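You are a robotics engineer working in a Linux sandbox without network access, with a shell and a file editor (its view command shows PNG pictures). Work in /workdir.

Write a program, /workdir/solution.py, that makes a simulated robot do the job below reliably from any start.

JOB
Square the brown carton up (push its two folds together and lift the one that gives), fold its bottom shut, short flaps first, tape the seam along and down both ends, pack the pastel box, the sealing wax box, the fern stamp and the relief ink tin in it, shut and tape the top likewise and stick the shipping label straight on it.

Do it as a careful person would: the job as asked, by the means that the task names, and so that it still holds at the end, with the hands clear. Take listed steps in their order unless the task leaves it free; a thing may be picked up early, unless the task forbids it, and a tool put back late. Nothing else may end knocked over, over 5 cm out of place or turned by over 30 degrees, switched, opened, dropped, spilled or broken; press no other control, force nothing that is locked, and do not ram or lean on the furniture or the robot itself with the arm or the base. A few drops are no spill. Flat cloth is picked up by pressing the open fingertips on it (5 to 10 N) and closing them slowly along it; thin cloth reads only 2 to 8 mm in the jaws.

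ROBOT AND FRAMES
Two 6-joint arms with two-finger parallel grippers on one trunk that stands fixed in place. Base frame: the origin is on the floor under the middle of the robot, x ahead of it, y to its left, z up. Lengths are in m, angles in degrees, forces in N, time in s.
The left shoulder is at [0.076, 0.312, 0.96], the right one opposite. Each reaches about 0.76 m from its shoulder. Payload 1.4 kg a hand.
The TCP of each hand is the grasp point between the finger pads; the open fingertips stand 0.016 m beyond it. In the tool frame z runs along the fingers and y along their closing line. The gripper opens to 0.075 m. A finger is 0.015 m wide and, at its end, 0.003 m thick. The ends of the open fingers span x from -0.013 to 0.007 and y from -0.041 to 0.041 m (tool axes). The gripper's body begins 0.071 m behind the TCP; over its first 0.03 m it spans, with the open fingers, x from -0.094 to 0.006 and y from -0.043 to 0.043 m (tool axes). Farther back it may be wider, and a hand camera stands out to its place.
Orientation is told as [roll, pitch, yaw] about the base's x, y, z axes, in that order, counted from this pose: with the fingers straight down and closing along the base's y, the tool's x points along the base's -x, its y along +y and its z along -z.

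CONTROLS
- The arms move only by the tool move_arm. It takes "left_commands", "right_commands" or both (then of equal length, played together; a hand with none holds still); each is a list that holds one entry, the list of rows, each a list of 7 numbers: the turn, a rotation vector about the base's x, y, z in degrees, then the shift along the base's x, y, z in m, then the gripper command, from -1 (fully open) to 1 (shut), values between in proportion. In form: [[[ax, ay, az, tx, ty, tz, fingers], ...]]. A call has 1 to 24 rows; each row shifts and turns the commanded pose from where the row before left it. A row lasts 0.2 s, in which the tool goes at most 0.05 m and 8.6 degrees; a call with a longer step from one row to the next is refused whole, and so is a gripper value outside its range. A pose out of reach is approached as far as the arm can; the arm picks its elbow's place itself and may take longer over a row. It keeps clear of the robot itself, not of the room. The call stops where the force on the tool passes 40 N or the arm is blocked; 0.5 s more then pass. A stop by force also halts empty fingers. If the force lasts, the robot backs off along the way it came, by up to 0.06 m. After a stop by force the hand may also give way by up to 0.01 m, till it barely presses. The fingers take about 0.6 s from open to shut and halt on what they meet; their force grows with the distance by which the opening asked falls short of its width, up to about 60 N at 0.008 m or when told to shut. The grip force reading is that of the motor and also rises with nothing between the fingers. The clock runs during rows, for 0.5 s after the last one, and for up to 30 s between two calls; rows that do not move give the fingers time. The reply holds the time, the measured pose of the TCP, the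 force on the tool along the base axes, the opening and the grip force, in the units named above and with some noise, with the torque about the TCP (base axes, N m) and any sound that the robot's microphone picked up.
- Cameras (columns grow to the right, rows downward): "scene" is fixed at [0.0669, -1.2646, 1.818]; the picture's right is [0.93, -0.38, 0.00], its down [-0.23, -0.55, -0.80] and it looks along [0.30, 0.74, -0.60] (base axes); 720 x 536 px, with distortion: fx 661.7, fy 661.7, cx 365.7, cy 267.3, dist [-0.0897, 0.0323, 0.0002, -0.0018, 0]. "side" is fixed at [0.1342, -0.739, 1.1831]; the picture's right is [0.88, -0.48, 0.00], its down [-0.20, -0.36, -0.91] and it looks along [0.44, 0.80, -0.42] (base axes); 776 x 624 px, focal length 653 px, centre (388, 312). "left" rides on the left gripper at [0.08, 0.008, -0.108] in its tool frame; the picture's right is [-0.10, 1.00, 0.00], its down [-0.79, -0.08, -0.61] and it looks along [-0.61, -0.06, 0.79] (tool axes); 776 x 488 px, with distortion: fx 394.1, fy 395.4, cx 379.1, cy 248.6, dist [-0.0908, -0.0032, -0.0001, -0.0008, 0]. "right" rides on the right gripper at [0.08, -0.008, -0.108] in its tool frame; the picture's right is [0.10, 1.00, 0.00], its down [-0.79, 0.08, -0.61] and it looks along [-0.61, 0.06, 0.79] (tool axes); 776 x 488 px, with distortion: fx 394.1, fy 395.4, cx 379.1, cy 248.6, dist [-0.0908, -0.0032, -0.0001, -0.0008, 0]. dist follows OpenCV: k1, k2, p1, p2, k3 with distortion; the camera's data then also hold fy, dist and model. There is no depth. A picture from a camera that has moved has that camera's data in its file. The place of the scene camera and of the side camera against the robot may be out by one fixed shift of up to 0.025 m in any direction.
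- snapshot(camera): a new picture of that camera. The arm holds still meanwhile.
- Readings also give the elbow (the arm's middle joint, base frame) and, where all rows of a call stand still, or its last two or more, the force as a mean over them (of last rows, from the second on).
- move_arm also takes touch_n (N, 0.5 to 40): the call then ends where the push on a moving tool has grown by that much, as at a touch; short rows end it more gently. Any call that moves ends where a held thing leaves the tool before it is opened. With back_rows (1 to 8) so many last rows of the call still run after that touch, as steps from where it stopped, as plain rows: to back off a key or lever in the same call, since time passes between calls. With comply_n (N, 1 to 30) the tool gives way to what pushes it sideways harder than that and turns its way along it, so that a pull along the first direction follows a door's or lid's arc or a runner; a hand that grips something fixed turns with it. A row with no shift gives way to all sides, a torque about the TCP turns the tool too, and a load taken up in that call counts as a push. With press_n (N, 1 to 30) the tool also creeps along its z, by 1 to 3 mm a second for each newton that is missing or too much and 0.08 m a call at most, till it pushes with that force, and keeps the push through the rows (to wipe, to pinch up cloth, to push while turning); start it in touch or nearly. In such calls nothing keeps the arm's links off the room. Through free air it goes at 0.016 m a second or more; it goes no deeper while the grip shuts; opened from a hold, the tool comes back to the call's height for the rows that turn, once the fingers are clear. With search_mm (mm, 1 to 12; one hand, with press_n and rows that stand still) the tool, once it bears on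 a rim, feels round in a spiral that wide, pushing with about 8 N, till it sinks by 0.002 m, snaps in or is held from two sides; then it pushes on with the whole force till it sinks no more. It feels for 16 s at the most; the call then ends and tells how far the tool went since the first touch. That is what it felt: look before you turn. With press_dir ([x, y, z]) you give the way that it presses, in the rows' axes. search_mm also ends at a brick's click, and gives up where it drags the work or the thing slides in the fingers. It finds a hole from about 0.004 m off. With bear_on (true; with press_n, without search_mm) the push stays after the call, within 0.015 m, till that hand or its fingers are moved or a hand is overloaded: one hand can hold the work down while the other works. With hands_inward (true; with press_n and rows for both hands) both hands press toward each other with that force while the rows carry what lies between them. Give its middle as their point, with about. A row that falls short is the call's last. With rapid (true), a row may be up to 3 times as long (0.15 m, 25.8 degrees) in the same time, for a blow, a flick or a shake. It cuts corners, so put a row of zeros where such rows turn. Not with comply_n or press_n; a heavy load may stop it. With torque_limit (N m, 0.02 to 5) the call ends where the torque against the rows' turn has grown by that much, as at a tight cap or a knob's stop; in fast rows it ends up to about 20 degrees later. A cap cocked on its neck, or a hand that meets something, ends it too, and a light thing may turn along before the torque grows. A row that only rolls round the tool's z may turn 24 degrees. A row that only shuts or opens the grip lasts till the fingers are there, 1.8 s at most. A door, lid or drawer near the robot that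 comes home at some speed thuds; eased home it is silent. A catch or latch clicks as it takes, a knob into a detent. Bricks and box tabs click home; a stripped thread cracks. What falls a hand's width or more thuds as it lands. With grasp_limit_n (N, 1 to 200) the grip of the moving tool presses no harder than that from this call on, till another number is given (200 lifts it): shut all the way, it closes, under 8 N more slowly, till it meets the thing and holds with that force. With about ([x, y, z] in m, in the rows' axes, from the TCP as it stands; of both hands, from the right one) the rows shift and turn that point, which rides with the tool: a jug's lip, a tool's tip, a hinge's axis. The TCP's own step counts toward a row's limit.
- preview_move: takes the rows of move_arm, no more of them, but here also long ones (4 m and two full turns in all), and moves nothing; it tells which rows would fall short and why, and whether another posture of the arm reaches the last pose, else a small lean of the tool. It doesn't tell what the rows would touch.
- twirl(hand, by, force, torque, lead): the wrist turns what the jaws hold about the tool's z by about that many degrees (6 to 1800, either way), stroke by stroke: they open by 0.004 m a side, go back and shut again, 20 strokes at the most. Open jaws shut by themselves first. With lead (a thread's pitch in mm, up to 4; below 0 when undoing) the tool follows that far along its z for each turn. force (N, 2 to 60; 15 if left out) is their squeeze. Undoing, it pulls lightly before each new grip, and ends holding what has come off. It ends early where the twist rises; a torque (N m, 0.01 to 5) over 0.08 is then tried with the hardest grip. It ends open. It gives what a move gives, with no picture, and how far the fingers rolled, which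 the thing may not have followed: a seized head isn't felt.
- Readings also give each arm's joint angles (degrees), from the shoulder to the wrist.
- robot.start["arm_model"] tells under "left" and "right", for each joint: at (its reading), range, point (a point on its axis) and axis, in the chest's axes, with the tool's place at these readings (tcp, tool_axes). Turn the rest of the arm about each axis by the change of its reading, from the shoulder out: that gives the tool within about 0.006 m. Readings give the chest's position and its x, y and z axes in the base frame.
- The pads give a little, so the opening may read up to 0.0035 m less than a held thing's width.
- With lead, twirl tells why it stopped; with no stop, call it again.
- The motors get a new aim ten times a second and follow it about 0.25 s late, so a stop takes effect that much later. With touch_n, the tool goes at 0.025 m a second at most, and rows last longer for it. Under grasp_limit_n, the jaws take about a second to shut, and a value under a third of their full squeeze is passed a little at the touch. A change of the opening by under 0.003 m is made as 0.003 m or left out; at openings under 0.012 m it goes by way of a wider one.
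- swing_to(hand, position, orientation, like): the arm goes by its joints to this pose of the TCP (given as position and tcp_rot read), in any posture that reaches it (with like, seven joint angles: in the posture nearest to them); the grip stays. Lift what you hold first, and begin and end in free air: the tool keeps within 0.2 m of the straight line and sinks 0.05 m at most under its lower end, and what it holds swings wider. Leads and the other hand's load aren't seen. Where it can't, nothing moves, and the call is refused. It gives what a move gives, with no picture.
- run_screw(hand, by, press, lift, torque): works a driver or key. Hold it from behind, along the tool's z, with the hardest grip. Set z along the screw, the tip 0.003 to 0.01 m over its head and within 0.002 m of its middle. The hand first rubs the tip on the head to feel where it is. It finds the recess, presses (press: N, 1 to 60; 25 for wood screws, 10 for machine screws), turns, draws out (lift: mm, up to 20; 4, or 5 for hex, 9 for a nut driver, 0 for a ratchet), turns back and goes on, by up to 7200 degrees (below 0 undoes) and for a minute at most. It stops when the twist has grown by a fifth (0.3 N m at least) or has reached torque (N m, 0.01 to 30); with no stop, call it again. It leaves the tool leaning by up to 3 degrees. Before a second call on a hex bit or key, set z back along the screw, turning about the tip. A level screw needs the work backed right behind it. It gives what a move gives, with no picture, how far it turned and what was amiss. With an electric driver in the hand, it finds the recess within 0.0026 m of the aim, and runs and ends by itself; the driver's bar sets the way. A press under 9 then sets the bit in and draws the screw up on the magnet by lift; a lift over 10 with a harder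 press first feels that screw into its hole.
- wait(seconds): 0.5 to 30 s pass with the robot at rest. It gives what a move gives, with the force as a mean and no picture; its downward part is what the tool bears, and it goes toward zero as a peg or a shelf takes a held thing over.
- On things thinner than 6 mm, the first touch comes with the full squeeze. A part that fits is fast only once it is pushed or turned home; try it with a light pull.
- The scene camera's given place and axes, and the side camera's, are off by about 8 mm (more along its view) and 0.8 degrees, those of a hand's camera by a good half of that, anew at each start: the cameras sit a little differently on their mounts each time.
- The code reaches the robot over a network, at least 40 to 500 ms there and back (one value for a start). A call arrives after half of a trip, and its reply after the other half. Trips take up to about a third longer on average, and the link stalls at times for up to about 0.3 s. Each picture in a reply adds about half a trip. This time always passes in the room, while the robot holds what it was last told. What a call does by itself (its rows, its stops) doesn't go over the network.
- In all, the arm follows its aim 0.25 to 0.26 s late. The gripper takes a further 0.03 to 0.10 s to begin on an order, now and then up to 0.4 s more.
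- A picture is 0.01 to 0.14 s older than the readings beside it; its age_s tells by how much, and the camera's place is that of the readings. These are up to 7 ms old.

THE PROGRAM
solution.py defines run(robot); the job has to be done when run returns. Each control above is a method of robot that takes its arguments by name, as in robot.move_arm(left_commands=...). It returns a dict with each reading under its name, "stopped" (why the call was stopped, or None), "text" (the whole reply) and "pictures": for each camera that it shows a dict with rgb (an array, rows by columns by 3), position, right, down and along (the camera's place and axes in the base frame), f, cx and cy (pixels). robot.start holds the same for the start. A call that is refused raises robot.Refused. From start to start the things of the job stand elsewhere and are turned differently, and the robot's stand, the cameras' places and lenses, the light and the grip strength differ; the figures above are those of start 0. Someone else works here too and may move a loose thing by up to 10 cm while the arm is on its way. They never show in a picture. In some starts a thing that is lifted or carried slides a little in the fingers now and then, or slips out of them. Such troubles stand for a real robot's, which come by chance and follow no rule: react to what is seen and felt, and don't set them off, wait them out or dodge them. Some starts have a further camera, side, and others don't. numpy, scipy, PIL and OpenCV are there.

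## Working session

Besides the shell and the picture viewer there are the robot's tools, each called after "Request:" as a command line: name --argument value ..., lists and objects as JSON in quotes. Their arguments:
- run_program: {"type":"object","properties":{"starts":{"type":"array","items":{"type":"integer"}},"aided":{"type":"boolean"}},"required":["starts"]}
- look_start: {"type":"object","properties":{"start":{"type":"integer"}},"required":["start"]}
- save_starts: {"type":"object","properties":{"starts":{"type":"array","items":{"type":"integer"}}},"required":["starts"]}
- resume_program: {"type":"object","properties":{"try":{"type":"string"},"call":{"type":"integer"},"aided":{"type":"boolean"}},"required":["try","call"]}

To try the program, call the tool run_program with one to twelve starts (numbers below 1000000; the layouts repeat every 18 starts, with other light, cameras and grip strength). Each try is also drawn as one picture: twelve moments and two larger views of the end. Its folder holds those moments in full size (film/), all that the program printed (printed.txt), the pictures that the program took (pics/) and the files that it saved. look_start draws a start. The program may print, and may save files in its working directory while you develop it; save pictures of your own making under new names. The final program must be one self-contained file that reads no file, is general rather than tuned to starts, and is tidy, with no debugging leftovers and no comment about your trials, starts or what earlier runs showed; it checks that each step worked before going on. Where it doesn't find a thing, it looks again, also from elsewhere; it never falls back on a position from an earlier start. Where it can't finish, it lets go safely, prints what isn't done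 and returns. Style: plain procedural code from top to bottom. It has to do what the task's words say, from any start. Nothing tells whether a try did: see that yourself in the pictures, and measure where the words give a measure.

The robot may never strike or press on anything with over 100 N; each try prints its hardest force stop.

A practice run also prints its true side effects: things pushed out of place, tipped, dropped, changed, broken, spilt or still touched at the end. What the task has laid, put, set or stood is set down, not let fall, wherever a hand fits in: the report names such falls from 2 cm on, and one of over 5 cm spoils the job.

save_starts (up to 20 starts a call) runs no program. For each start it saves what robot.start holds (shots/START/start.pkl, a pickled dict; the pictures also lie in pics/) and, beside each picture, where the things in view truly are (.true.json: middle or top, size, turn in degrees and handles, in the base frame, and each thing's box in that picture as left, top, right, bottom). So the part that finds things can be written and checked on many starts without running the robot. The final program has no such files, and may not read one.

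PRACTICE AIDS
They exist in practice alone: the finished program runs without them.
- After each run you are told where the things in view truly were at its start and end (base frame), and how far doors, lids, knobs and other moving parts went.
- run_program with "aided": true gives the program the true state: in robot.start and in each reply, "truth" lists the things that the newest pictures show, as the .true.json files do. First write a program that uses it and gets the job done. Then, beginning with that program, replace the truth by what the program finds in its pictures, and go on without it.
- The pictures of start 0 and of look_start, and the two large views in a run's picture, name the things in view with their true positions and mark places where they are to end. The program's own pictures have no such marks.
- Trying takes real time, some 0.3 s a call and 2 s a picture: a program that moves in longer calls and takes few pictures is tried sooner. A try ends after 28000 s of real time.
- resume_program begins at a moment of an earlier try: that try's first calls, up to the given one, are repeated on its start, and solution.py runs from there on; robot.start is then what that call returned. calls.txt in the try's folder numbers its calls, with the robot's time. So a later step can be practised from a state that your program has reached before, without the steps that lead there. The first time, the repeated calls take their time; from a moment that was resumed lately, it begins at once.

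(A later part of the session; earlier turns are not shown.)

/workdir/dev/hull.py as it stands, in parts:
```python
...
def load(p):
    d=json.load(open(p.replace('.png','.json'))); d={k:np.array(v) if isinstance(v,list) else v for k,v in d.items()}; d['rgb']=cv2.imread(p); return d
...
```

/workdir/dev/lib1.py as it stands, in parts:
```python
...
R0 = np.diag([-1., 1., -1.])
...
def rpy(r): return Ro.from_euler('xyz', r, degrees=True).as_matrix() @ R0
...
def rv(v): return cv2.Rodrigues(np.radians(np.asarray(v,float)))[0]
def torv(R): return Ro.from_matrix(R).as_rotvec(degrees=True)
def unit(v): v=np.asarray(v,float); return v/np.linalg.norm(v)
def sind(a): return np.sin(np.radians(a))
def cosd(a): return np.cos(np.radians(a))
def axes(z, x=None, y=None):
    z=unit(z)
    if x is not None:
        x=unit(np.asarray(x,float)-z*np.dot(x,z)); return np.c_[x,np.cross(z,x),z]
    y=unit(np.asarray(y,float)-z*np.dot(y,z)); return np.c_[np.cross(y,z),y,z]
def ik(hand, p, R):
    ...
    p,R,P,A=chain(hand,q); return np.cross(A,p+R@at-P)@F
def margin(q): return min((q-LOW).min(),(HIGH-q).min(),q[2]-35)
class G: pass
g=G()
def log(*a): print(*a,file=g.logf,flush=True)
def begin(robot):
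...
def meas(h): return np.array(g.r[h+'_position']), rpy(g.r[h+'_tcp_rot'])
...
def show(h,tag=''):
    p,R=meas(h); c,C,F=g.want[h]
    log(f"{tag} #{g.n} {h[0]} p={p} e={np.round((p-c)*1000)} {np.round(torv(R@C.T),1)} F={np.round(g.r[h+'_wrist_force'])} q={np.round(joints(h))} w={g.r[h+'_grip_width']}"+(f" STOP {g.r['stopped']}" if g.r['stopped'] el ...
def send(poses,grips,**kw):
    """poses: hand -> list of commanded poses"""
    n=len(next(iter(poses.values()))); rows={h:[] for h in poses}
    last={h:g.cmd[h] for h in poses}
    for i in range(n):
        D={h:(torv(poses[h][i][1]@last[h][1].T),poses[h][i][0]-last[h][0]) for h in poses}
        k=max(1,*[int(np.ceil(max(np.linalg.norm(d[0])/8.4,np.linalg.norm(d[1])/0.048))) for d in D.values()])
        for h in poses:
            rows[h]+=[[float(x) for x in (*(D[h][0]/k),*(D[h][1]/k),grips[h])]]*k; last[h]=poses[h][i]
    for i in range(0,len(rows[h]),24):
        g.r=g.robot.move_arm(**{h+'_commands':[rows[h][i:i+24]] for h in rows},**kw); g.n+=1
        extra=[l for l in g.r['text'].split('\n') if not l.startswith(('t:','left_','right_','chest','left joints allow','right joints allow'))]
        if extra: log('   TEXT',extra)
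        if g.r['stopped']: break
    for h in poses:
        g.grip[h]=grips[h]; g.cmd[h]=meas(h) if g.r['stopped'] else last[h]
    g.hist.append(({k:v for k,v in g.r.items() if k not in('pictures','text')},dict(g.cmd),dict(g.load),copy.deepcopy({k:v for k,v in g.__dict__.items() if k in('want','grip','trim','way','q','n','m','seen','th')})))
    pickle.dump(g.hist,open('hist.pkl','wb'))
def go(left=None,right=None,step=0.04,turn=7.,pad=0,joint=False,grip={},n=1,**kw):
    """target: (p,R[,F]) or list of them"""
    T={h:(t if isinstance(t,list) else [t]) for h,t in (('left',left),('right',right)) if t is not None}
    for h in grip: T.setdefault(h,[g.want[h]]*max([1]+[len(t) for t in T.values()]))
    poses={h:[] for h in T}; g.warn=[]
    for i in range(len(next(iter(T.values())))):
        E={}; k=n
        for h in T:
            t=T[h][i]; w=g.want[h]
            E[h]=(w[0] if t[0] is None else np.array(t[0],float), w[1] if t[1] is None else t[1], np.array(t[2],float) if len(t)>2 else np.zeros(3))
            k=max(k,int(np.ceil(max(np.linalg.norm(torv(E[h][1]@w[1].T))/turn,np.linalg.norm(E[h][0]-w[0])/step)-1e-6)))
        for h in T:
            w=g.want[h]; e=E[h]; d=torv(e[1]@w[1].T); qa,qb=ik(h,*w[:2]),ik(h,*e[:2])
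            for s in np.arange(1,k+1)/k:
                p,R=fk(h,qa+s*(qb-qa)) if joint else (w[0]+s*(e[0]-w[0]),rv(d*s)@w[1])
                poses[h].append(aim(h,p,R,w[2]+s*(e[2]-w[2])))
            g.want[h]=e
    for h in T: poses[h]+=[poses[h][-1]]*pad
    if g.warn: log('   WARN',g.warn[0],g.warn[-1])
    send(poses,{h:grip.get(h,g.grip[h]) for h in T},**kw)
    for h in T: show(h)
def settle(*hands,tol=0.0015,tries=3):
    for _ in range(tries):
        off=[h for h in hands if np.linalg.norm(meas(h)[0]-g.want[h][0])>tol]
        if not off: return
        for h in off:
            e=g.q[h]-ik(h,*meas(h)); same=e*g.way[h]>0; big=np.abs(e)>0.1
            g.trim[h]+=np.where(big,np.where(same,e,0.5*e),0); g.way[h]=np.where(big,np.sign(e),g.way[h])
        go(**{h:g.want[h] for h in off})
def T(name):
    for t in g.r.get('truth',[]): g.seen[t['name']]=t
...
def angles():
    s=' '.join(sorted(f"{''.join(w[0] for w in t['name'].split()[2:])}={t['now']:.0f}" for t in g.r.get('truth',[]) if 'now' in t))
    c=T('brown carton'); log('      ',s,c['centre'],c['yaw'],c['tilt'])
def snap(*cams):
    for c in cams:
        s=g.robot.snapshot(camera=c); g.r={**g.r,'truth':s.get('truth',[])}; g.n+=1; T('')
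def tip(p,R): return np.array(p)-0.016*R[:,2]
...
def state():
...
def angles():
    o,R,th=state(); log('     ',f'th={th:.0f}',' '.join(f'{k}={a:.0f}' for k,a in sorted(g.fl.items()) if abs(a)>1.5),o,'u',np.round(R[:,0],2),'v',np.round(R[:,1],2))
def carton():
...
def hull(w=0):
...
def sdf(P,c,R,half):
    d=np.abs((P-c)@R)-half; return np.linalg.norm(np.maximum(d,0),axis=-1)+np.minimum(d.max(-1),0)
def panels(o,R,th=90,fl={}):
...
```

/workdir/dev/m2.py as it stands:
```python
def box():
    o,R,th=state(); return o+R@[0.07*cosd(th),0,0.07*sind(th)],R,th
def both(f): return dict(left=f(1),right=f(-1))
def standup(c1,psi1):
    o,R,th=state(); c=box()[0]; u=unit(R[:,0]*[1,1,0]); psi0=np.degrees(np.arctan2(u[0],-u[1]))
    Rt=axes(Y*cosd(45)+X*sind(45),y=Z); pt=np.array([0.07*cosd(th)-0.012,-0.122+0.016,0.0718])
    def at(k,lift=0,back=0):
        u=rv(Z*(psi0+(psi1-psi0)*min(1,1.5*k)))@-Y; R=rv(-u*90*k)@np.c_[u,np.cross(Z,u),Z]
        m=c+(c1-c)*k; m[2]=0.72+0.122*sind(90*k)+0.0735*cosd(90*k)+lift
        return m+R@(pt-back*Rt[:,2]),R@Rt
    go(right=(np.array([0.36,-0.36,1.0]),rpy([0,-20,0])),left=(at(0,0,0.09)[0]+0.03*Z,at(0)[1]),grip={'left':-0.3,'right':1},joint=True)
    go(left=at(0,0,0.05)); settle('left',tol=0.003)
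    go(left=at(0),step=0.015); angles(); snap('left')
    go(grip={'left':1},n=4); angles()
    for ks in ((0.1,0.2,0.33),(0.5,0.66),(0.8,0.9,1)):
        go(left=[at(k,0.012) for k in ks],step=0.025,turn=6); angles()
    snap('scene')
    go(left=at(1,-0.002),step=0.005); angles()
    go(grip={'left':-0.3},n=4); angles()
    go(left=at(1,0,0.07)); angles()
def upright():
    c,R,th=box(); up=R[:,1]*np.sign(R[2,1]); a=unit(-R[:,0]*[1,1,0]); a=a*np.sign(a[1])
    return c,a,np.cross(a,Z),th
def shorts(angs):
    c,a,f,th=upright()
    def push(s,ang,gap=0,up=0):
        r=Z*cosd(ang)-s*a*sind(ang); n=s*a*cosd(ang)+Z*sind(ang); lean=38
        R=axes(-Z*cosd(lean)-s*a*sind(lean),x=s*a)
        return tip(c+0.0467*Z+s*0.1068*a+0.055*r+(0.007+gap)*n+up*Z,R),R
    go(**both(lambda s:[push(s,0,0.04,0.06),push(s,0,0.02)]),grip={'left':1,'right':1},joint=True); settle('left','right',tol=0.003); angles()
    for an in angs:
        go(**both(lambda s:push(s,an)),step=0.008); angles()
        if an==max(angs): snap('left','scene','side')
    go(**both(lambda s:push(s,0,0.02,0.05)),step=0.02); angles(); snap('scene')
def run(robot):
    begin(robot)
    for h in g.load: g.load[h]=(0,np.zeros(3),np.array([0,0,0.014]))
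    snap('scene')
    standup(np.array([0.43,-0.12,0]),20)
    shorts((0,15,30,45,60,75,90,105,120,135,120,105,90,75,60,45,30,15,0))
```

Request:
resume_program --try "017_start0" --call 35 --aided true

```text
start 0: the program ran to its end; ended at 143 s after 44 calls; force stops 1, the hardest at 40 N; side effects: none; picture: runs/018_start0/film.png
truly, at the start (base frame, m): brown carton middle [0.54, -0.063, 0.722], turned -111.0 degrees; pastel box middle [0.405, 0.252, 0.731], turned -26.0 degrees; brown carton inside top [0.498, -0.047, 0.793], turned -111.0 degrees; sealing wax box middle [0.414, 0.148, 0.73], turned -4.0 degrees; fern stamp middle [0.572, 0.229, 0.732], turned -149.0 degrees; relief ink tin middle [0.535, 0.124, 0.737], turned 62.0 degrees; shipping label middle [0.703, 0.185, 0.795], turned -78.0 degrees; brown carton back bottom flap middle [0.409, -0.163, 0.731], turned to 0.0 degrees (shut 90.0, open 0.0); brown carton front bottom flap middle [0.459, -0.032, 0.722], turned to 0.0 degrees (shut 90.0, open 0.0); brown carton right bottom flap middle [0.4, -0.197, 0.724], turned to -0.0 degrees (shut 90.0, open 0.0); brown carton left bottom flap middle [0.476, -0.001, 0.728], turned to 0.0 degrees (shut 90.0, open 0.0); brown carton back wall middle [0.489, -0.194, 0.731], turned to 178.0 degrees (shut 90.0, open 0.0); brown carton right wall middle [0.477, -0.227, 0.724], turned to 2.0 degrees (shut 90.0, open 0.0); brown carton left wall middle [0.553, -0.031, 0.728], turned to 2.0 degrees (shut 90.0, open 0.0); brown carton back top flap middle [0.57, -0.225, 0.731], turned to 0.0 degrees (shut 90.0, open 0.0); brown carton right top flap middle [0.554, -0.256, 0.724], turned to -0.0 degrees (shut 90.0, open 0.0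)
truly, at the end (base frame, m): brown carton middle [0.481, -0.2, 0.722], turned -82.0 degrees; pastel box middle [0.405, 0.252, 0.731], turned -26.0 degrees; sealing wax box middle [0.414, 0.148, 0.73], turned -4.0 degrees; fern stamp middle [0.572, 0.229, 0.732], turned -149.0 degrees; relief ink tin middle [0.535, 0.124, 0.737], turned 62.0 degrees; shipping label middle [0.703, 0.185, 0.795], turned -78.0 degrees; brown carton left wall middle [0.467, -0.106, 0.793], turned to 80.4 degrees (shut 90.0, open 0.0); brown carton back wall middle [0.484, -0.223, 0.864], turned to 99.6 degrees (shut 90.0, open 0.0); brown carton left top flap middle [0.549, -0.094, 0.793], turned to 0.0 degrees (shut 90.0, open 0.0); brown carton left bottom flap middle [0.386, -0.119, 0.793], turned to 1.4 degrees (shut 90.0, open 0.0); brown carton back top flap middle [0.569, -0.211, 0.863], turned to 0.1 degrees (shut 90.0, open 0.0); brown carton back bottom flap middle [0.399, -0.235, 0.864], turned to -1.1 degrees (shut 90.0, open 0.0); brown carton right top flap middle [0.579, -0.305, 0.792], turned to -0.0 degrees (shut 90.0, open 0.0); brown carton right wall middle [0.498, -0.317, 0.792], turned to 80.4 degrees (shut 90.0, open 0.0); brown carton right bottom flap middle [0.416, -0.33, 0.792], turned to -1.3 degrees (shut 90.0, open 0.0); red tape gun middle [0.587, -0.409, 0.749], turned 7.0 degrees
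truly, parts that move: brown carton back bottom flap turns from 90 (shut) to 0 (open) degrees: 0 at the start, -1.4 to 0 on the way, -1.1 at the end; brown carton front bottom flap turns from 90 (shut) to 0 (open) degrees: 0 at the start, -1.6 to 0.3 on the way, 0.3 at the end; brown carton right bottom flap turns from 90 (shut) to 0 (open) degrees: -0 at the start, -1.3 to 8.8 on the way, -1.3 at the end; brown carton left bottom flap turns from 90 (shut) to 0 (open) degrees: 0 at the start, 0 to 11 on the way, 1.4 at the end; brown carton back wall turns from 90 (shut) to 0 (open) degrees: 178 at the start, 45 to 178 on the way, 99.6 at the end; brown carton right wall turns from 90 (shut) to 0 (open) degrees: 2 at the start, 2 to 135 on the way, 80.4 at the end; brown carton left wall turns from 90 (shut) to 0 (open) degrees: 2 at the start, 2 to 135 on the way, 80.4 at the end; brown carton back top flap turns from 90 (shut) to 0 (open) degrees: 0 at the start, 0 to 0.1 on the way, 0.1 at the end
```

```bash
cd /workdir; r=$(ls -d runs/* | tail -1); echo $r; dev/lg2 $r/log.txt; dev/pics $r 0.62 3
```

```text
runs/018_start0
resumed /workdir/runs/017_start0/hist.pkl 73.7 73.7
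 WARN ('left', array([51., 46., 144., -91., 94., -76])) ('left', array([55., 45., 157., -112., 99., -90]))
 TEXT ['stops so far: 1, the hardest at 40 N', 'stopped in row 14 (left hand): the force on the tool passed it
 #2 l p=[0.45 -021 745] e=[100 -29 -150] [-15.1 89.2 28.4] F=[0 1 -2] w=0493 STOP 14 (left hand): the force on
 #2 r p=[404 -277 0.94 ] e=[44 83 -60] [20.8 20.5 3.3] F=[-4 1 -0] STOP 14 (left hand): the force on the tool 
 WARN ('left', array([54., 50., 150., -110., 98., -90])) ('left', array([53., 54., 144., -108., 97., -90]))
 TEXT ['left hand out of reach, approached as far as the arm can: row 11 (row 11: joint 4 at its end (1 is at 
 #3 l p=[379 -007 854] e=[2 14 -11] [-1.3 16.7 5.5] F=[0 0 1] w=0493
 WARN ('left', array([53., 68., 141., -120., 93., -105])) ('left', array([53., 68., 141., -120., 93., -105]))
 TEXT ['left hand out of reach, approached as far as the arm can: row 1 (row 1: joint 4 at its end (1 is at th
 #4 l p=[378 -008 855] e=[1 13 -10] [-0.8 15.7 5.3] F=[1 -1 3] w=0493
 WARN ('left', array([53., 81., 137., -140., 89., -119])) ('left', array([53., 81., 137., -140., 89., -119]))
 TEXT ['left hand out of reach, approached as far as the arm can: row 1 (row 1: joint 4 at its end (1 is at th
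 #5 l p=[378 -008 855] e=[1 12 -10] [-0.7 15.8 5.3] F=[0 1 1] w=0493
 WARN ('left', array([53., 94., 134., -161., 84., -133])) ('left', array([53., 94., 134., -161., 84., -133]))
 TEXT ['left hand out of reach, approached as far as the arm can: row 1 (row 1: joint 4 at its end (1 is at th
 #6 l p=[377 -009 856] e=[-0 11 -10] [-0.6 15.5 5.2] F=[0 0 -1] w=0493
 WARN ('left', array([53., 85., 133., -148., 86., -125])) ('left', array([52., 73., 128., -121., 90., -110]))
 #7 l p=[475 -085 847] e=[64 -29 -18] [-2.2 41.5 4.4] F=[-3 2 1] w=0493
 th=83 [0.48 -0.2 723] u [0.15 -0.99 0 ] v [0.99 0.15 -0 ]
 WARN ('left', array([52., 73., 128., -121., 90., -110])) ('left', array([52., 73., 128., -121., 90., -110]))
 #9 l p=[475 -084 845] e=[63 -28 -20] [-1.6 42.1 4.7] F=[-2 2 2]
 th=83 [0.48 -0.2 723] u [0.15 -0.99 0 ] v [0.99 0.15 -0 ]
 WARN ('left', array([54., 52., 133., -97., 97., -95])) ('left', array([54., 52., 133., -97., 97., -95]))
 TEXT ['left hand out of reach, approached as far as the arm can: row 10 (row 10: the arm is stretched; short 
 #10 l p=[514 -106 967] e=[89 -33 -4] [-14.7 58.9 9.3] F=[-2 2 0]
 th=80 [481 -0.2 724] u [0.14 -0.99 -0 ] v [0.99 0.14 0 ]
 TEXT ['left hand out of reach, approached as far as the arm can: row 1 (row 1: the arm is stretched; short by
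 #11 l p=[514 -107 0.97 ] e=[62 -38 -32] [-10.3 29.3 -0 ] F=[-1 1 0]
 th=80 [481 -0.2 724] u [0.14 -0.99 -0 ] v [0.99 0.14 0 ]
 TEXT ['left hand out of reach, approached as far as the arm can: row 1 (row 1: the arm is stretched; short by
 #12 l p=[515 -106 974] e=[33 -53 14] [-1 0.8 -0.1] F=[0 -1 -1]
 th=80 [481 -0.2 724] u [0.14 -0.99 -0 ] v [0.99 0.14 0 ]
 #14 l p=[515 -106 942] e=[34 -53 -4] [-0.2 2.1 -0.1] F=[2 -2 2]
 th=80 [481 -0.2 724] u [0.14 -0.99 -0 ] v [0.99 0.14 0 ]
 #15 l p=[514 -105 939] e=[32 -53 -7] [-0.1 2.5 -0.2] F=[4 -4 1] w=0486
 th=80 [481 -0.2 724] u [0.14 -0.99 -0 ] v [0.99 0.14 0 ]
 #16 l p=[498 -058 1.013] e=[33 -51 15] [-1.4 0.5 -0.2] F=[4 -4 1] w=0486
 th=80 [481 -0.2 724] u [0.14 -0.99 -0 ] v [0.99 0.14 0 ]
 WARN ('right', array([-14., 26., 66., 85., 74., -56])) ('right', array([-15., 55., 41., 99., 55., -118]))
 TEXT ["left hand out of reach, approached as far as the arm can: row 10 (row 10: the arm can't take that pose
 #17 l p=[497 -077 1 ] e=[35 -8 93] [-5.3 -0.2 7.1] F=[-3 2 -2]
 #17 r p=[0.43 -0.38 1.005] e=[-73 -26 98] [-19.2 12.9 -48.8] F=[-2 1 -1]
 WARN ('right', array([-16., 71., 29., 107., 38., -148])) ('right', array([-16., 71., 29., 107., 38., -148]))
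 #18 l p=[393 -011 865] e=[-69 58 -42] [3.6 6.7 1.8] F=[5 -3 -1]
 #18 r p=[463 -339 966] e=[-40 14 59] [4.2 5.2 -34.4] F=[-4 1 -1]
 WARN ('right', array([-14., 99., -5., 133., 43., -189])) ('right', array([-14., 99., -5., 133., 43., -189]))
 #19 l p=[429 -045 873] e=[-33 24 -34] [2.1 3.4 -0.3] F=[-7 4 -1]
 #19 r p=[431 -0.31 901] e=[-72 44 -6] [15 -5.9 -8.4] F=[2 -2 1]
 WARN ('right', array([-11., 126., -57., 161., 60., -190])) ('right', array([-11., 126., -57., 161., 60., -190
 TEXT ['right hand out of reach, approached as far as the arm can: row 1 (row 1: joint 6 at its end (1 is at t
 #20 l p=[443 -057 882] e=[-19 13 -25] [1.3 2.1 -0.3] F=[-6 4 -0]
 #20 r p=[0.43 -0.31 901] e=[-72 44 -6] [15.1 -5.8 -8.5] F=[1 1 1]
 th=80 [481 -0.2 724] u [0.14 -0.99 -0 ] v [0.99 0.14 -0 ]
 WARN ('right', array([-11., 112., -38., 148., 58., -177])) ('right', array([-10., 94., -12., 132., 57., -159]
 #21 l p=[459 -078 922] e=[-6 11 15] [-0.4 2 2.3] F=[2 -1 -0]
 #21 r p=[545 -335 0.95 ] e=[45 -1 43] [0.6 -5.5 -28.6] F=[-9 3 -4]
 th=80 [481 -0.2 724] u [0.14 -0.99 -0 ] v [0.99 0.14 -0 ]
 WARN ('right', array([-10., 87., -2., 125., 56., -152])) ('right', array([-9., 81., 7., 120., 56., -147]))
 #22 l p=[465 -092 941] e=[-1 11 34] [-1.5 2 3.1] F=[-10 7 -3]
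 #22 r p=[569 -336 973] e=[71 -17 66] [-4.4 -5 -36.6] F=[-10 2 -4]
 th=80 [481 -0.2 724] u [0.14 -0.99 -0 ] v [0.99 0.14 -0 ]
 WARN ('right', array([-8., 76., 15., 114., 55., -141])) ('right', array([-8., 71., 23., 109., 55., -136]))
 #23 l p=[472 -106 953] e=[3 11 50] [-2.3 1.8 4 ] F=[-8 6 -2]
 #23 r p=[575 -0.33 983] e=[79 -25 80] [-7.9 -3.5 -43 ] F=[-0 -0 0]
 th=80 [481 -0.2 724] u [0.14 -0.99 -0 ] v [0.99 0.14 -0 ]
 WARN ('left', array([43., 63., 36., 51., 68., -34])) ('right', array([-7., 64., 35., 100., 54., -128]))
 #24 l p=[474 -116 949] e=[3 14 53] [-2.2 2.8 4.6] F=[-3 3 0]
 #24 r p=[574 -322 984] e=[80 -29 88] [-10.4 -2 -47.6] F=[3 -1 0]
 th=80 [481 -0.2 724] u [0.14 -0.99 -0 ] v [0.99 0.14 -0 ]
 WARN ('left', array([43., 65., 33., 52., 68., -33])) ('right', array([-5., 59., 45., 93., 54., -123]))
 #25 l p=[474 -124 946] e=[2 16 60] [-2.7 2.6 5.2] F=[-1 1 1]
 #25 r p=[571 -314 978] e=[79 -31 92] [-12.2 -1.2 -51.2] F=[9 -1 3]
 th=80 [481 -0.2 724] u [0.14 -0.99 -0 ] v [0.99 0.14 -0 ]
 WARN ('left', array([44., 69., 28., 52., 68., -32])) ('right', array([-5., 56., 52., 87., 53., -118]))
 TEXT ["left hand out of reach, approached as far as the arm can: row 1 (row 1: the arm can't take that pose f
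 #26 l p=[474 -124 0.95 ] e=[1 22 77] [-3.2 2.1 5.1] F=[1 -1 0]
 #26 r p=[0.57 -311 975] e=[78 -35 102] [-12.5 -0.9 -52.4] F=[-1 -1 -2]
 th=80 [481 -0.2 724] u [0.14 -0.99 -0 ] v [0.99 0.14 -0 ]
 WARN ('left', array([44., 71., 28., 51., 68., -32])) ('right', array([-4., 56., 58., 81., 53., -116]))
 #27 l p=[474 -125 916] e=[1 25 57] [-1.7 3.6 5.2] F=[-1 2 -1]
 #27 r p=[562 -309 951] e=[71 -37 92] [-13.7 1.4 -54.2] F=[-1 0 -2]
 th=80 [481 -0.2 724] u [0.14 -0.99 -0 ] v [0.99 0.14 -0 ]
 WARN ('left', array([44., 69., 32., 48., 68., -32])) ('left', array([44., 68., 34., 46., 68., -32]))
 #28 l p=[477 -128 921] e=[3 22 76] [-2.9 2.4 5.5] F=[9 -6 1]
 #28 r p=[0.56 -0.31 939] e=[69 -37 94] [-14.2 1.6 -55.4] F=[8 -1 2]
 th=80 [481 -0.2 724] u [0.14 -0.99 -0 ] v [0.99 0.14 -0 ]
 WARN ('left', array([43., 67., 37., 43., 68., -32])) ('left', array([43., 67., 37., 43., 68., -32]))
 #29 l p=[476 -124 909] e=[3 23 78] [-2.7 2.6 5.7] F=[5 -5 1]
 #29 r p=[558 -314 926] e=[66 -38 96] [-14.1 1.3 -55.9] F=[6 -0 2]
 th=80 [481 -0.2 724] u [0.14 -0.99 -0 ] v [0.99 0.14 -0 ]
 #30 l p=[475 -117 898] e=[3 22 80] [-3 2.8 5.7] F=[-0 -2 -0]
 #30 r p=[557 -324 914] e=[64 -40 96] [-14.6 1 -56.4] F=[5 -0 1]
 th=80 [481 -0.2 724] u [0.14 -0.99 -0 ] v [0.99 0.14 -0 ]
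 #34 l p=[475 -122 914] e=[2 25 84] [-3.7 2.1 5.7] F=[-8 7 -2]
 #34 r p=[554 -314 939] e=[63 -38 109] [-14.6 1 -57.3] F=[-0 -0 -1]
 th=80 [481 -0.2 724] u [0.14 -0.99 -0 ] v [0.99 0.14 -0 ]
 WARN ('left', array([44., 69., 36., 45., 68., -32])) ('left', array([44., 70., 32., 48., 68., -32]))
 #35 l p=[475 -126 0.93 ] e=[2 24 86] [-3.9 1.9 5.6] F=[-6 6 -3]
 #35 r p=[557 -312 959] e=[66 -40 114] [-14 0.4 -58 ] F=[-6 1 -4]
 th=80 [481 -0.2 724] u [0.14 -0.99 -0 ] v [0.99 0.14 -0 ]
 WARN ('left', array([44., 70., 30., 50., 68., -32])) ('left', array([44., 71., 27., 52., 68., -32]))
 #36 l p=[476 -127 944] e=[3 23 85] [-3.5 2.2 5.7] F=[-5 4 -2]
 #36 r p=[557 -0.31 982] e=[66 -38 123] [-14 -0.3 -58.5] F=[-4 0 -3]
 th=80 [481 -0.2 724] u [0.14 -0.99 -0 ] v [0.99 0.14 -0 ]
 WARN ('left', array([43., 68., 26., 53., 68., -32])) ('left', array([43., 68., 25., 54., 67., -32]))
 TEXT ["left hand out of reach, approached as far as the arm can: row 1 (row 1: the arm can't take that pose f
 #37 l p=[476 -126 954] e=[3 21 81] [-4 1.7 5.7] F=[-2 2 -1]
 #37 r p=[557 -314 991] e=[65 -37 118] [-13.9 -0.7 -58.9] F=[-9 0 -5]
 th=80 [481 -0.2 724] u [0.14 -0.99 -0 ] v [0.99 0.14 -0 ]
 WARN ('left', array([43., 66., 28., 54., 67., -33])) ('left', array([43., 65., 30., 54., 67., -33]))
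 #38 l p=[0.47 -118 944] e=[-2 22 59] [-2 4 5.9] F=[4 -4 0]
 #38 r p=[553 -322 995] e=[61 -39 110] [-14.8 0.2 -59.5] F=[-3 -0 -1]
 th=80 [481 -0.2 724] u [0.14 -0.99 -0 ] v [0.99 0.14 -0 ]
 WARN ('left', array([42., 63., 33., 52., 67., -33])) ('right', array([-8., 49., 57., 87., 54., -112]))
 #39 l p=[471 -0.11 959] e=[0 20 63] [-2.8 3.2 6.3] F=[3 -3 0]
 #39 r p=[552 -334 1.007] e=[58 -41 111] [-15.2 0.4 -59.9] F=[-6 1 -2]
 th=80 [481 -0.2 724] u [0.14 -0.99 -0 ] v [0.99 0.14 -0 ]
 WARN ('right', array([-9., 50., 56., 89., 54., -113])) ('right', array([-9., 50., 54., 91., 55., -114]))
 #40 l p=[468 -098 967] e=[-1 20 64] [-2.7 3.2 6.3] F=[7 -5 2]
 #40 r p=[553 -346 1.015] e=[57 -40 112] [-15.5 0.3 -60.6] F=[-2 1 -1]
 th=80 [481 -0.2 724] u [0.14 -0.99 -0 ] v [0.99 0.14 -0 ]
 WARN ('right', array([-10., 51., 52., 92., 55., -114])) ('right', array([-11., 52., 50., 94., 55., -115]))
 #41 l p=[468 -083 0.97 ] e=[1 21 63] [-2.8 3.2 6.4] F=[5 -4 2]
 #41 r p=[554 -362 1.02 ] e=[56 -42 113] [-15.8 0.3 -60.9] F=[-2 0 -1]
 th=80 [481 -0.2 724] u [0.14 -0.99 -0 ] v [0.99 0.14 -0 ]
 WARN ('right', array([-12., 53., 48., 95., 55., -116])) ('right', array([-13., 54., 46., 97., 55., -117]))
 TEXT ['right hand out of reach, approached as far as the arm can: row 2 (row 2: joint 4 at its end (1 is at t
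 #42 l p=[465 -0.07 0.97 ] e=[-0 19 63] [-2.9 3.2 6.3] F=[7 -5 2]
 #42 r p=[552 -368 1.009] e=[52 -35 102] [-16.5 1.9 -61.1] F=[4 0 1]
 th=80 [481 -0.2 724] u [0.14 -0.99 -0 ] v [0.99 0.14 -0 ]
 WARN ('right', array([-14., 56., 39., 102., 56., -118])) ('right', array([-15., 65., 13., 120., 56., -119]))
 TEXT ['right hand out of reach, approached as far as the arm can: row 1 (row 1: joint 4 at its end (1 is at t
 #43 l p=[463 -063 985] e=[1 6 28] [-2.8 3.3 6.3] F=[-4 3 -3]
 #43 r p=[554 -0.37 1.019] e=[51 -16 62] [-15.9 0.2 -61.3] F=[-2 -0 0]
 th=80 [481 -0.2 724] u [0.14 -0.99 -0 ] v [0.99 0.14 -0 ]
```

View /workdir/view/b.jpg

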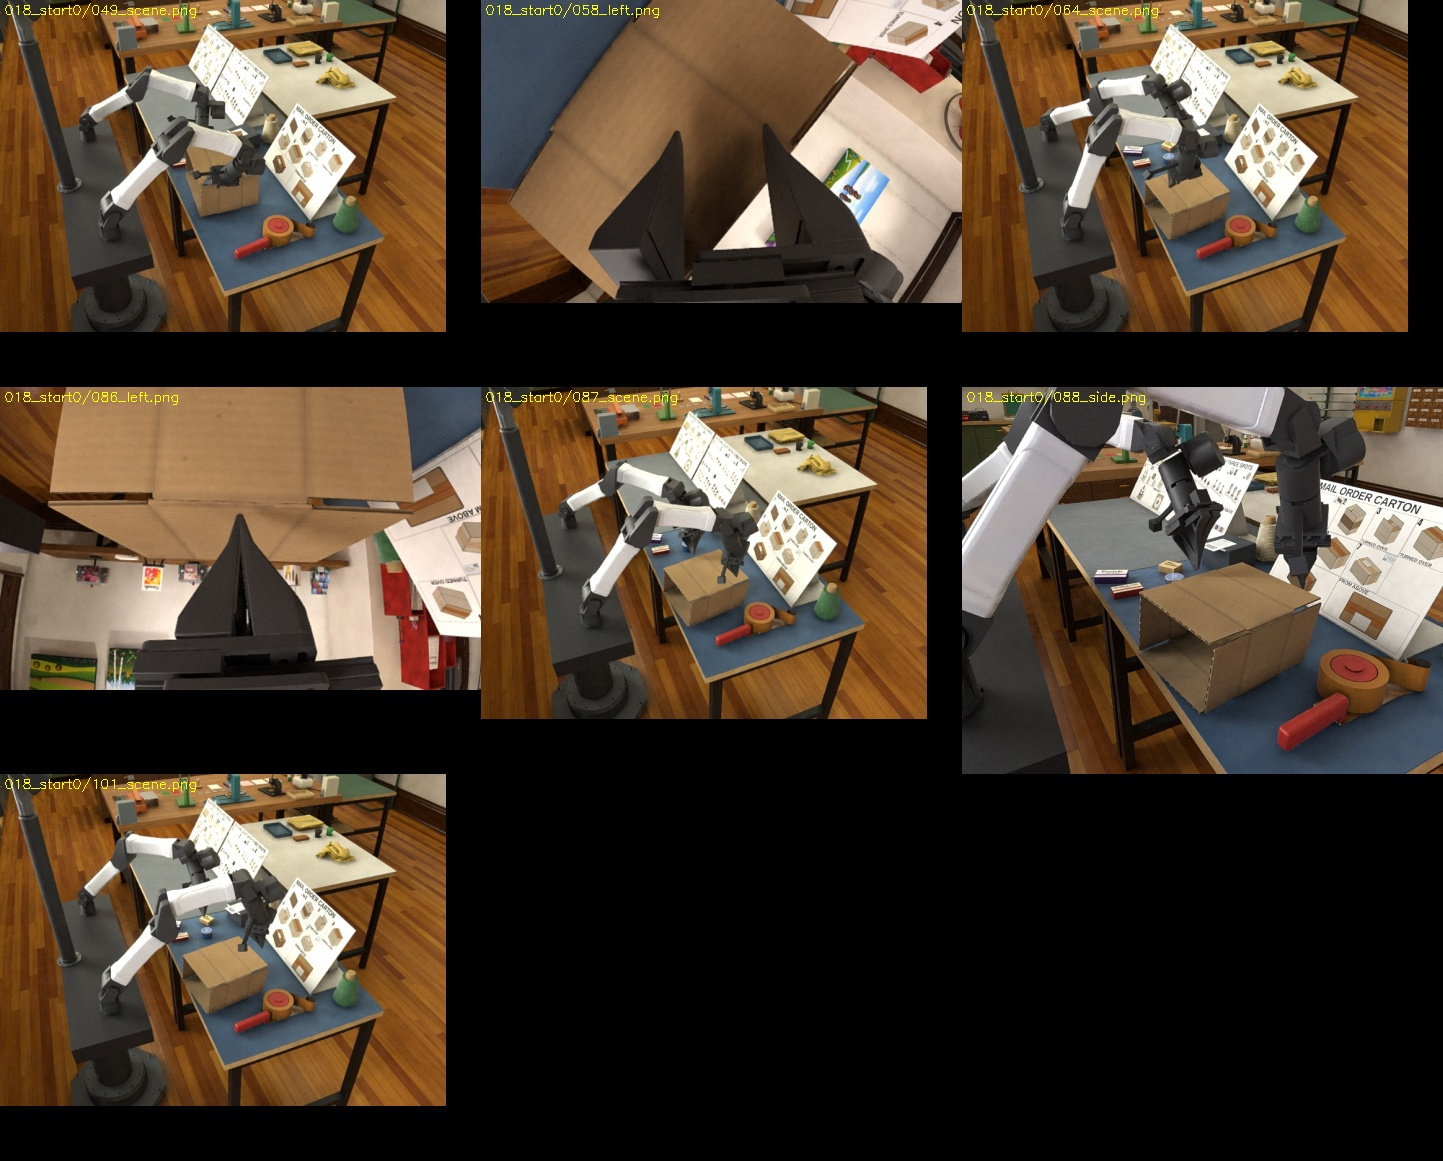

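```bash
cd /workdir; python3 - <<'E'
s=open('dev/lib1.py').read()
s=s.replace("""    if g.warn: log('   WARN',g.warn[0],g.warn[-1])
    send(poses,{h:grip.get(h,g.grip[h]) for h in T},**kw)
    for h in T: show(h)
""","""    if g.warn:
        w=min(g.warn,key=lambda w:margin(w[1])); log('   WARN',w)
        if margin(w[1])<-3: raise Fail('reach')
    send(poses,{h:grip.get(h,g.grip[h]) for h in T},**kw)
    log(f"t{g.r['t']:.1f} "+' '.join(brief(h) for h in T))
    if g.r['stopped'] and not kw: raise Fail(g.r['stopped'])
class Fail(Exception): pass
def ints(v): return ','.join(str(int(round(x))) for x in v)
def brief(h):
    p,R=meas(h); c,C,F=g.want[h]; w=g.r[h+'_grip_width']
    return f"{h[0].upper()} {ints(p*1000)} e{ints((p-c)*1000)}/{np.linalg.norm(torv(R@C.T)):.0f} F{ints(g.r[h+'_wrist_force'])}"+(f' w{w*1000:.1f}' if 0<w<0.07 else '')
""")
s=s.replace("if extra: log('   TEXT',extra)","extra=[l[:150] for l in extra if not l.startswith('stops so far')]\n        if extra: log('   TEXT',extra)")
s=s.replace("""o,'u',np.round(R[:,0],2),'v',np.round(R[:,1],2))""","""'c',ints(1000*(o+R@[0.07*cosd(th),0,0.07*sind(th)])),'u',ints(100*R[:,0]),'v',ints(100*R[:,1]))""")
s+='''def run(robot):
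    begin(robot)
    for h in g.load:
        if not g.load[h][0]: g.load[h]=(0,np.zeros(3),np.array([0,0,0.014]))
    try: main()
    except Fail as e: log('FAIL',e); snap('scene')
'''
open('dev/lib1.py','w').write(s)
s=open('dev/m2.py').read()
s=s.replace("""def run(robot):
    begin(robot)
    for h in g.load: g.load[h]=(0,np.zeros(3),np.array([0,0,0.014]))
    snap('scene')
""","def main():\n")
open('dev/m2.py','w').write(s)
E
cat dev/mock.py; python3 - <<'E'
import sys; sys.path.insert(0,'/workdir/dev')
from lib1 import *
H=pickle.load(open('/workdir/runs/017_start0/hist.pkl','rb'))
e=[e for e in H if e[0]['t']==55.4][0]; g.r=e[0]; g.th=90
o,R,th=state(); print(o,R,th,meas('left')[0],meas('right')[0])
c=o+R@[0.07*cosd(th),0,0.07*sind(th)];u=unit(R[:,0]*[1,1,0]); psi0=np.degrees(np.arctan2(u[0],-u[1])); print(psi0)
for a in (30,45,60):
  for psi1 in (0,20):
    Rt=axes(Y*cosd(a)+X*sind(a),y=Z); pt=np.array([0.07*cosd(th)-0.012,-0.122+0.016,0.0718]); c1=np.array([0.43,-0.12,0])
    def at(k,lift=0,back=0):
        u=rv(Z*(psi0+(psi1-psi0)*min(1,1.5*k)))@-Y; R=rv(-u*90*k)@np.c_[u,np.cross(Z,u),Z]
        m=c+(c1-c)*k; m[2]=0.72+0.122*sind(90*k)+0.0735*cosd(90*k)+lift
        return m+R@(pt-back*Rt[:,2]),R@Rt
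    print(a,psi1,[ints(ik('left',*p)) for p in (at(0,0,0.06),at(0),at(0.5),at(1),at(1,0,0.07))])
E
```

```text
import sys,os,pickle,numpy as np,importlib.util
sys.path.insert(0,'/workdir/dev'); from truth import truth
s=int(sys.argv[1]); d=f'/tmp/mock_start{s}'; os.makedirs(d,exist_ok=True); os.chdir(d)
spec=importlib.util.spec_from_file_location('sol','/workdir/solution.py'); S=importlib.util.module_from_spec(spec); spec.loader.exec_module(S)
class Robot:
    class Refused(Exception): pass
    def __init__(o):
        o.start=pickle.load(open(f'/workdir/shots/{s}/start.pkl','rb')); o.start['truth']=list(truth(s).values()); o.r=dict(o.start); o.r['text']=''
    def move_arm(o,**k):
        for h in ('left','right'):
            if h+'_commands' in k:
                p=np.array(o.r[h+'_position']); R=S.rpy(o.r[h+'_tcp_rot'])
                for r in k[h+'_commands'][0]:
                    p=p+r[3:6]; R=S.rv(r[:3])@R; q=S.ik(h,p,R)
                    if q[2]<45 or (q<S.LOW).any() or (q>S.HIGH).any(): print('REACH',S.g.n,h,np.round(p,2),np.round(q))
                o.r[h+'_position']=p; o.r[h+'_tcp_rot']=S.torpy(R); o.r[h+'_joint angles']=np.insert(q,2,0)
        return dict(o.r)
    def snapshot(o,camera): return dict(o.r)
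    def wait(o,seconds): return dict(o.r)
S.run(Robot())
[ 0.55  -0.066  0.724] [[-0.379  0.926 -0.   ]
 [-0.926 -0.379  0.001]
 [ 0.001  0.001  1.   ]] 82.9 [ 0.395 -0.005  0.784] [ 0.392 -0.178  0.887]
-22.242909320466033
30 0 ['40,54,146,-110,77,-90', '42,54,133,-96,80,-90', '49,27,88,13,93,-61', '40,67,14,79,68,-46', '37,61,14,86,67,-49']
30 20 ['40,54,146,-110,77,-90', '42,54,133,-96,80,-90', '53,32,80,18,108,-49', '40,66,14,74,75,-27', '38,59,14,81,75,-29']
45 0 ['28,53,143,-106,51,-90', '34,54,131,-95,57,-90', '44,23,98,0,76,-63', '37,68,14,67,55,-43', '32,62,14,76,53,-48']
45 20 ['28,53,143,-106,51,-90', '34,54,131,-95,57,-90', '49,25,96,-1,93,-53', '37,47,54,39,68,-24', '34,36,61,44,66,-27']
60 0 ['20,54,134,-97,27,-90', '28,55,126,-91,36,-90', '38,23,104,-13,58,-63', '34,52,52,32,44,-37', '28,43,58,39,40,-43']
60 20 ['20,54,134,-97,27,-90', '28,55,126,-91,36,-90', '44,22,107,-18,77,-54', '35,36,81,8,60,-19', '31,24,92,11,57,-22']
```

```bash
cd /workdir; sed -i 's/(HIGH-q).min(),q\[2\]-35)/(HIGH-q).min(),(q[2]-44)*0.7)/' dev/lib1.py; python3 - <<'E'
s=open('dev/m2.py').read()
a=s.index('def standup'); b=s.index('def upright')
s=s[:a]+'''def standup(c1,psi1):
    o,R,th=state(); c=box()[0]; u=unit(R[:,0]*[1,1,0]); psi0=np.degrees(np.arctan2(u[0],-u[1]))
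    def at(k,lift=0,back=0):
        u=rv(Z*(psi0+(psi1-psi0)*min(1,1.5*k)))@-Y; R=rv(-u*90*k)@np.c_[u,np.cross(Z,u),Z]
        m=c+(c1-c)*k; m[2]=0.72+0.122*sind(90*k)+0.0735*cosd(90*k)+lift
        slack=s0*max(0,1-k*4)-s1*max(0,k*4-3); Rt=rv(-X*slack)@axes(Y*cosd(a)+X*sind(a),y=Z)
        return m+R@(np.array([0.07*cosd(th)+x,-0.122+0.016,0.0718])-back*Rt[:,2]),R@Rt
    C=[]
    for a in (20,30,40,50,60):
      for x in (-0.03,-0.01,0.02):
        for s0 in (0,6,12,18):
          for s1 in (0,6,12):
            C.append((min(8,*[margin(ik('left',*p)) for p in (at(0,0,0.045),at(0),at(0.5,0.012),at(0.75,0.012),at(1,0.012),at(1,0,0.05))])-0.1*(s0+s1)-abs(a-40)*0.02,a,x,s0,s1))
    log(max(C)); _,a,x,s0,s1=max(C)
    go(right=(np.array([0.34,-0.34,0.98]),rpy([0,-20,0])),grip={'right':1},joint=True)
    go(left=at(0,0,0.045),grip={'left':-0.3},joint=True); settle('left',tol=0.003)
    go(left=at(0),step=0.015); angles(); snap('left')
    go(grip={'left':1},n=4); angles()
    for ks in ((0.1,0.2,0.33),(0.5,0.66),(0.8,0.9,1)):
        go(left=[at(k,0.012) for k in ks],step=0.025,turn=6); angles()
    snap('scene')
    go(left=at(1,-0.002),step=0.005); angles()
    go(grip={'left':-0.3},n=4); angles()
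    go(left=at(1,0,0.05)); angles()
'''+s[b:]
a=s.index('def shorts'); b=s.index('def main')
s=s[:a]+'''def fit(h,f,cands,obst,w=0,need=0.012):
    """f(*cand) -> list of poses; best candidate by reach and clearance"""
    H=hull(w); H=H[H[:,2]<-0.015]; out=[]
    for c in cands:
        ps=f(*c); m=min(margin(ik(h,*p[:2])) for p in ps)
        if m<0: out.append((m-100,m,0,c)); continue
        cl=min(sdf(p[0]+H@p[1].T,*b).min() for p,B in zip(ps,obst if isinstance(obst[0],list) else [obst]*len(ps)) for b in B)
        out.append((min(m,10)+min(cl,need)*1000+0.01*m+10*cl,m,cl,c))
    o=max(out); log('  fit',h,f'{o[1]:.0f} {o[2]*1000:.0f}',o[3]); return o[3]
def leaning(az,lean,roll):
    """tool pointing toward azimuth az, lean from the vertical; roll 0: camera underneath"""
    return rv(Z*az)@rv(-Y*lean)@R0@rv(-Z*roll)
import itertools
def shorts(angs):
    c,a,f,th=upright(); o,Rc,th=state(); P={}
    def push(s,ang,gap=0,up=0):
        r=Z*cosd(ang)-s*a*sind(ang); n=s*a*cosd(ang)+Z*sind(ang); R=leaning(*P[s])
        return tip(c+0.0467*Z+s*0.1068*a+0.055*r+(0.007+gap)*n+up*Z,R),R
    for s,h in ((1,'left'),(-1,'right')):
        def F(*k):
            P[s]=k; return [push(s,0,0.03,0.03)]+[push(s,an) for an in (0,45,90,125)]
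        B=[list(panels(o,Rc,th,{'lb':an,'rb':an}).values())+[(c+0.1*Z-s*0.1*a,np.c_[a,f,Z],np.array([0.1,0.2,0.3]))] for an in (0,0,45,90,125)]
        P[s]=fit(h,F,itertools.product(-s*np.arange(10,100,15),(25,35,45,55),(-60,-30,0,30,60)),B)
    go(**both(lambda s:[push(s,0,0.03,0.03),push(s,0,0.02)]),grip={'left':1,'right':1},joint=True); settle('left','right',tol=0.003); angles()
    for an in angs:
        go(**both(lambda s:push(s,an)),step=0.008); angles()
        if an==max(angs): snap('left','scene','side')
    go(**both(lambda s:push(s,0,0.02,0.03)),step=0.02); angles(); snap('scene')
def main():
    standup(np.array([0.465,-0.06,0]),10)
    shorts((0,15,30,45,60,75,90,105,120,135,120,105,90,75,60,45,30,0))
'''
open('dev/m2.py','w').write(s)
E
cat dev/lib1.py dev/m2.py > solution.py
```

```text
(no output)
```

Request:
resume_program --try "017_start0" --call 27 --aided true

```text
start 0: the program ran to its end; ended at 117 s after 37 calls; force stops 0; side effects: none; picture: runs/019_start0/film.png
truly, at the start (base frame, m): brown carton middle [0.54, -0.063, 0.722], turned -111.0 degrees; pastel box middle [0.405, 0.252, 0.731], turned -26.0 degrees; brown carton inside top [0.498, -0.047, 0.793], turned -111.0 degrees; sealing wax box middle [0.414, 0.148, 0.73], turned -4.0 degrees; fern stamp middle [0.572, 0.229, 0.732], turned -149.0 degrees; relief ink tin middle [0.535, 0.124, 0.737], turned 62.0 degrees; shipping label middle [0.703, 0.185, 0.795], turned -78.0 degrees; brown carton back bottom flap middle [0.409, -0.163, 0.731], turned to 0.0 degrees (shut 90.0, open 0.0); brown carton front bottom flap middle [0.459, -0.032, 0.722], turned to 0.0 degrees (shut 90.0, open 0.0); brown carton right bottom flap middle [0.4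, -0.197, 0.724], turned to -0.0 degrees (shut 90.0, open 0.0); brown carton left bottom flap middle [0.476, -0.001, 0.728], turned to 0.0 degrees (shut 90.0, open 0.0); brown carton back wall middle [0.489, -0.194, 0.731], turned to 178.0 degrees (shut 90.0, open 0.0); brown carton right wall middle [0.477, -0.227, 0.724], turned to 2.0 degrees (shut 90.0, open 0.0); brown carton left wall middle [0.553, -0.031, 0.728], turned to 2.0 degrees (shut 90.0, open 0.0); brown carton back top flap middle [0.57, -0.225, 0.731], turned to 0.0 degrees (shut 90.0, open 0.0); brown carton right top flap middle [0.554, -0.256, 0.724], turned to -0.0 degrees (shut 90.0, open 0.0)
truly, at the end (base frame, m): brown carton middle [0.596, -0.02, 0.722], turned -108.0 degrees; pastel box middle [0.405, 0.252, 0.731], turned -26.0 degrees; brown carton inside top [0.554, -0.006, 0.793], turned -108.0 degrees; sealing wax box middle [0.414, 0.148, 0.73], turned -4.0 degrees; fern stamp middle [0.572, 0.229, 0.732], turned -149.0 degrees; relief ink tin middle [0.537, 0.136, 0.737], turned 59.0 degrees; shipping label middle [0.703, 0.185, 0.795], turned -78.0 degrees; brown carton left wall middle [0.615, 0.04, 0.779], turned to 50.9 degrees (shut 90.0, open 0.0); brown carton left bottom flap middle [0.537, 0.065, 0.779], turned to 0.3 degrees (shut 90.0, open 0.0); brown carton back wall middle [0.569, -0.103, 0.834], turned to 129.1 degrees (shut 90.0, open 0.0); brown carton left top flap middle [0.694, 0.014, 0.779], turned to 0.0 degrees (shut 90.0, open 0.0); brown carton right wall middle [0.55, -0.163, 0.777], turned to 50.9 degrees (shut 90.0, open 0.0); brown carton back bottom flap middle [0.487, -0.077, 0.835], turned to -1.1 degrees (shut 90.0, open 0.0); brown carton right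 bottom flap middle [0.471, -0.137, 0.777], turned to 1.3 degrees (shut 90.0, open 0.0); brown carton back top flap middle [0.651, -0.13, 0.834], turned to 0.0 degrees (shut 90.0, open 0.0); brown carton right top flap middle [0.628, -0.188, 0.777], turned to -0.0 degrees (shut 90.0, open 0.0)
truly, parts that move: brown carton back bottom flap turns from 90 (shut) to 0 (open) degrees: 0 at the start, -1.7 to 0 on the way, -1.1 at the end; brown carton front bottom flap turns from 90 (shut) to 0 (open) degrees: 0 at the start, -1.5 to 0.6 on the way, 0.6 at the end; brown carton right bottom flap turns from 90 (shut) to 0 (open) degrees: -0 at the start, -0.1 to 6.1 on the way, 1.3 at the end; brown carton left bottom flap turns from 90 (shut) to 0 (open) degrees: 0 at the start, 0 to 0.3 on the way, 0.3 at the end; brown carton back wall turns from 90 (shut) to 0 (open) degrees: 178 at the start, 45 to 178 on the way, 129.1 at the end; brown carton right wall turns from 90 (shut) to 0 (open) degrees: 2 at the start, 2 to 135 on the way, 50.9 at the end; brown carton left wall turns from 90 (shut) to 0 (open) degrees: 2 at the start, 2 to 135 on the way, 50.9 at the end; brown carton back top flap turns from 90 (shut) to 0 (open) degrees: 0 at the start, 0 to 0 on the way, 0 at the end
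```

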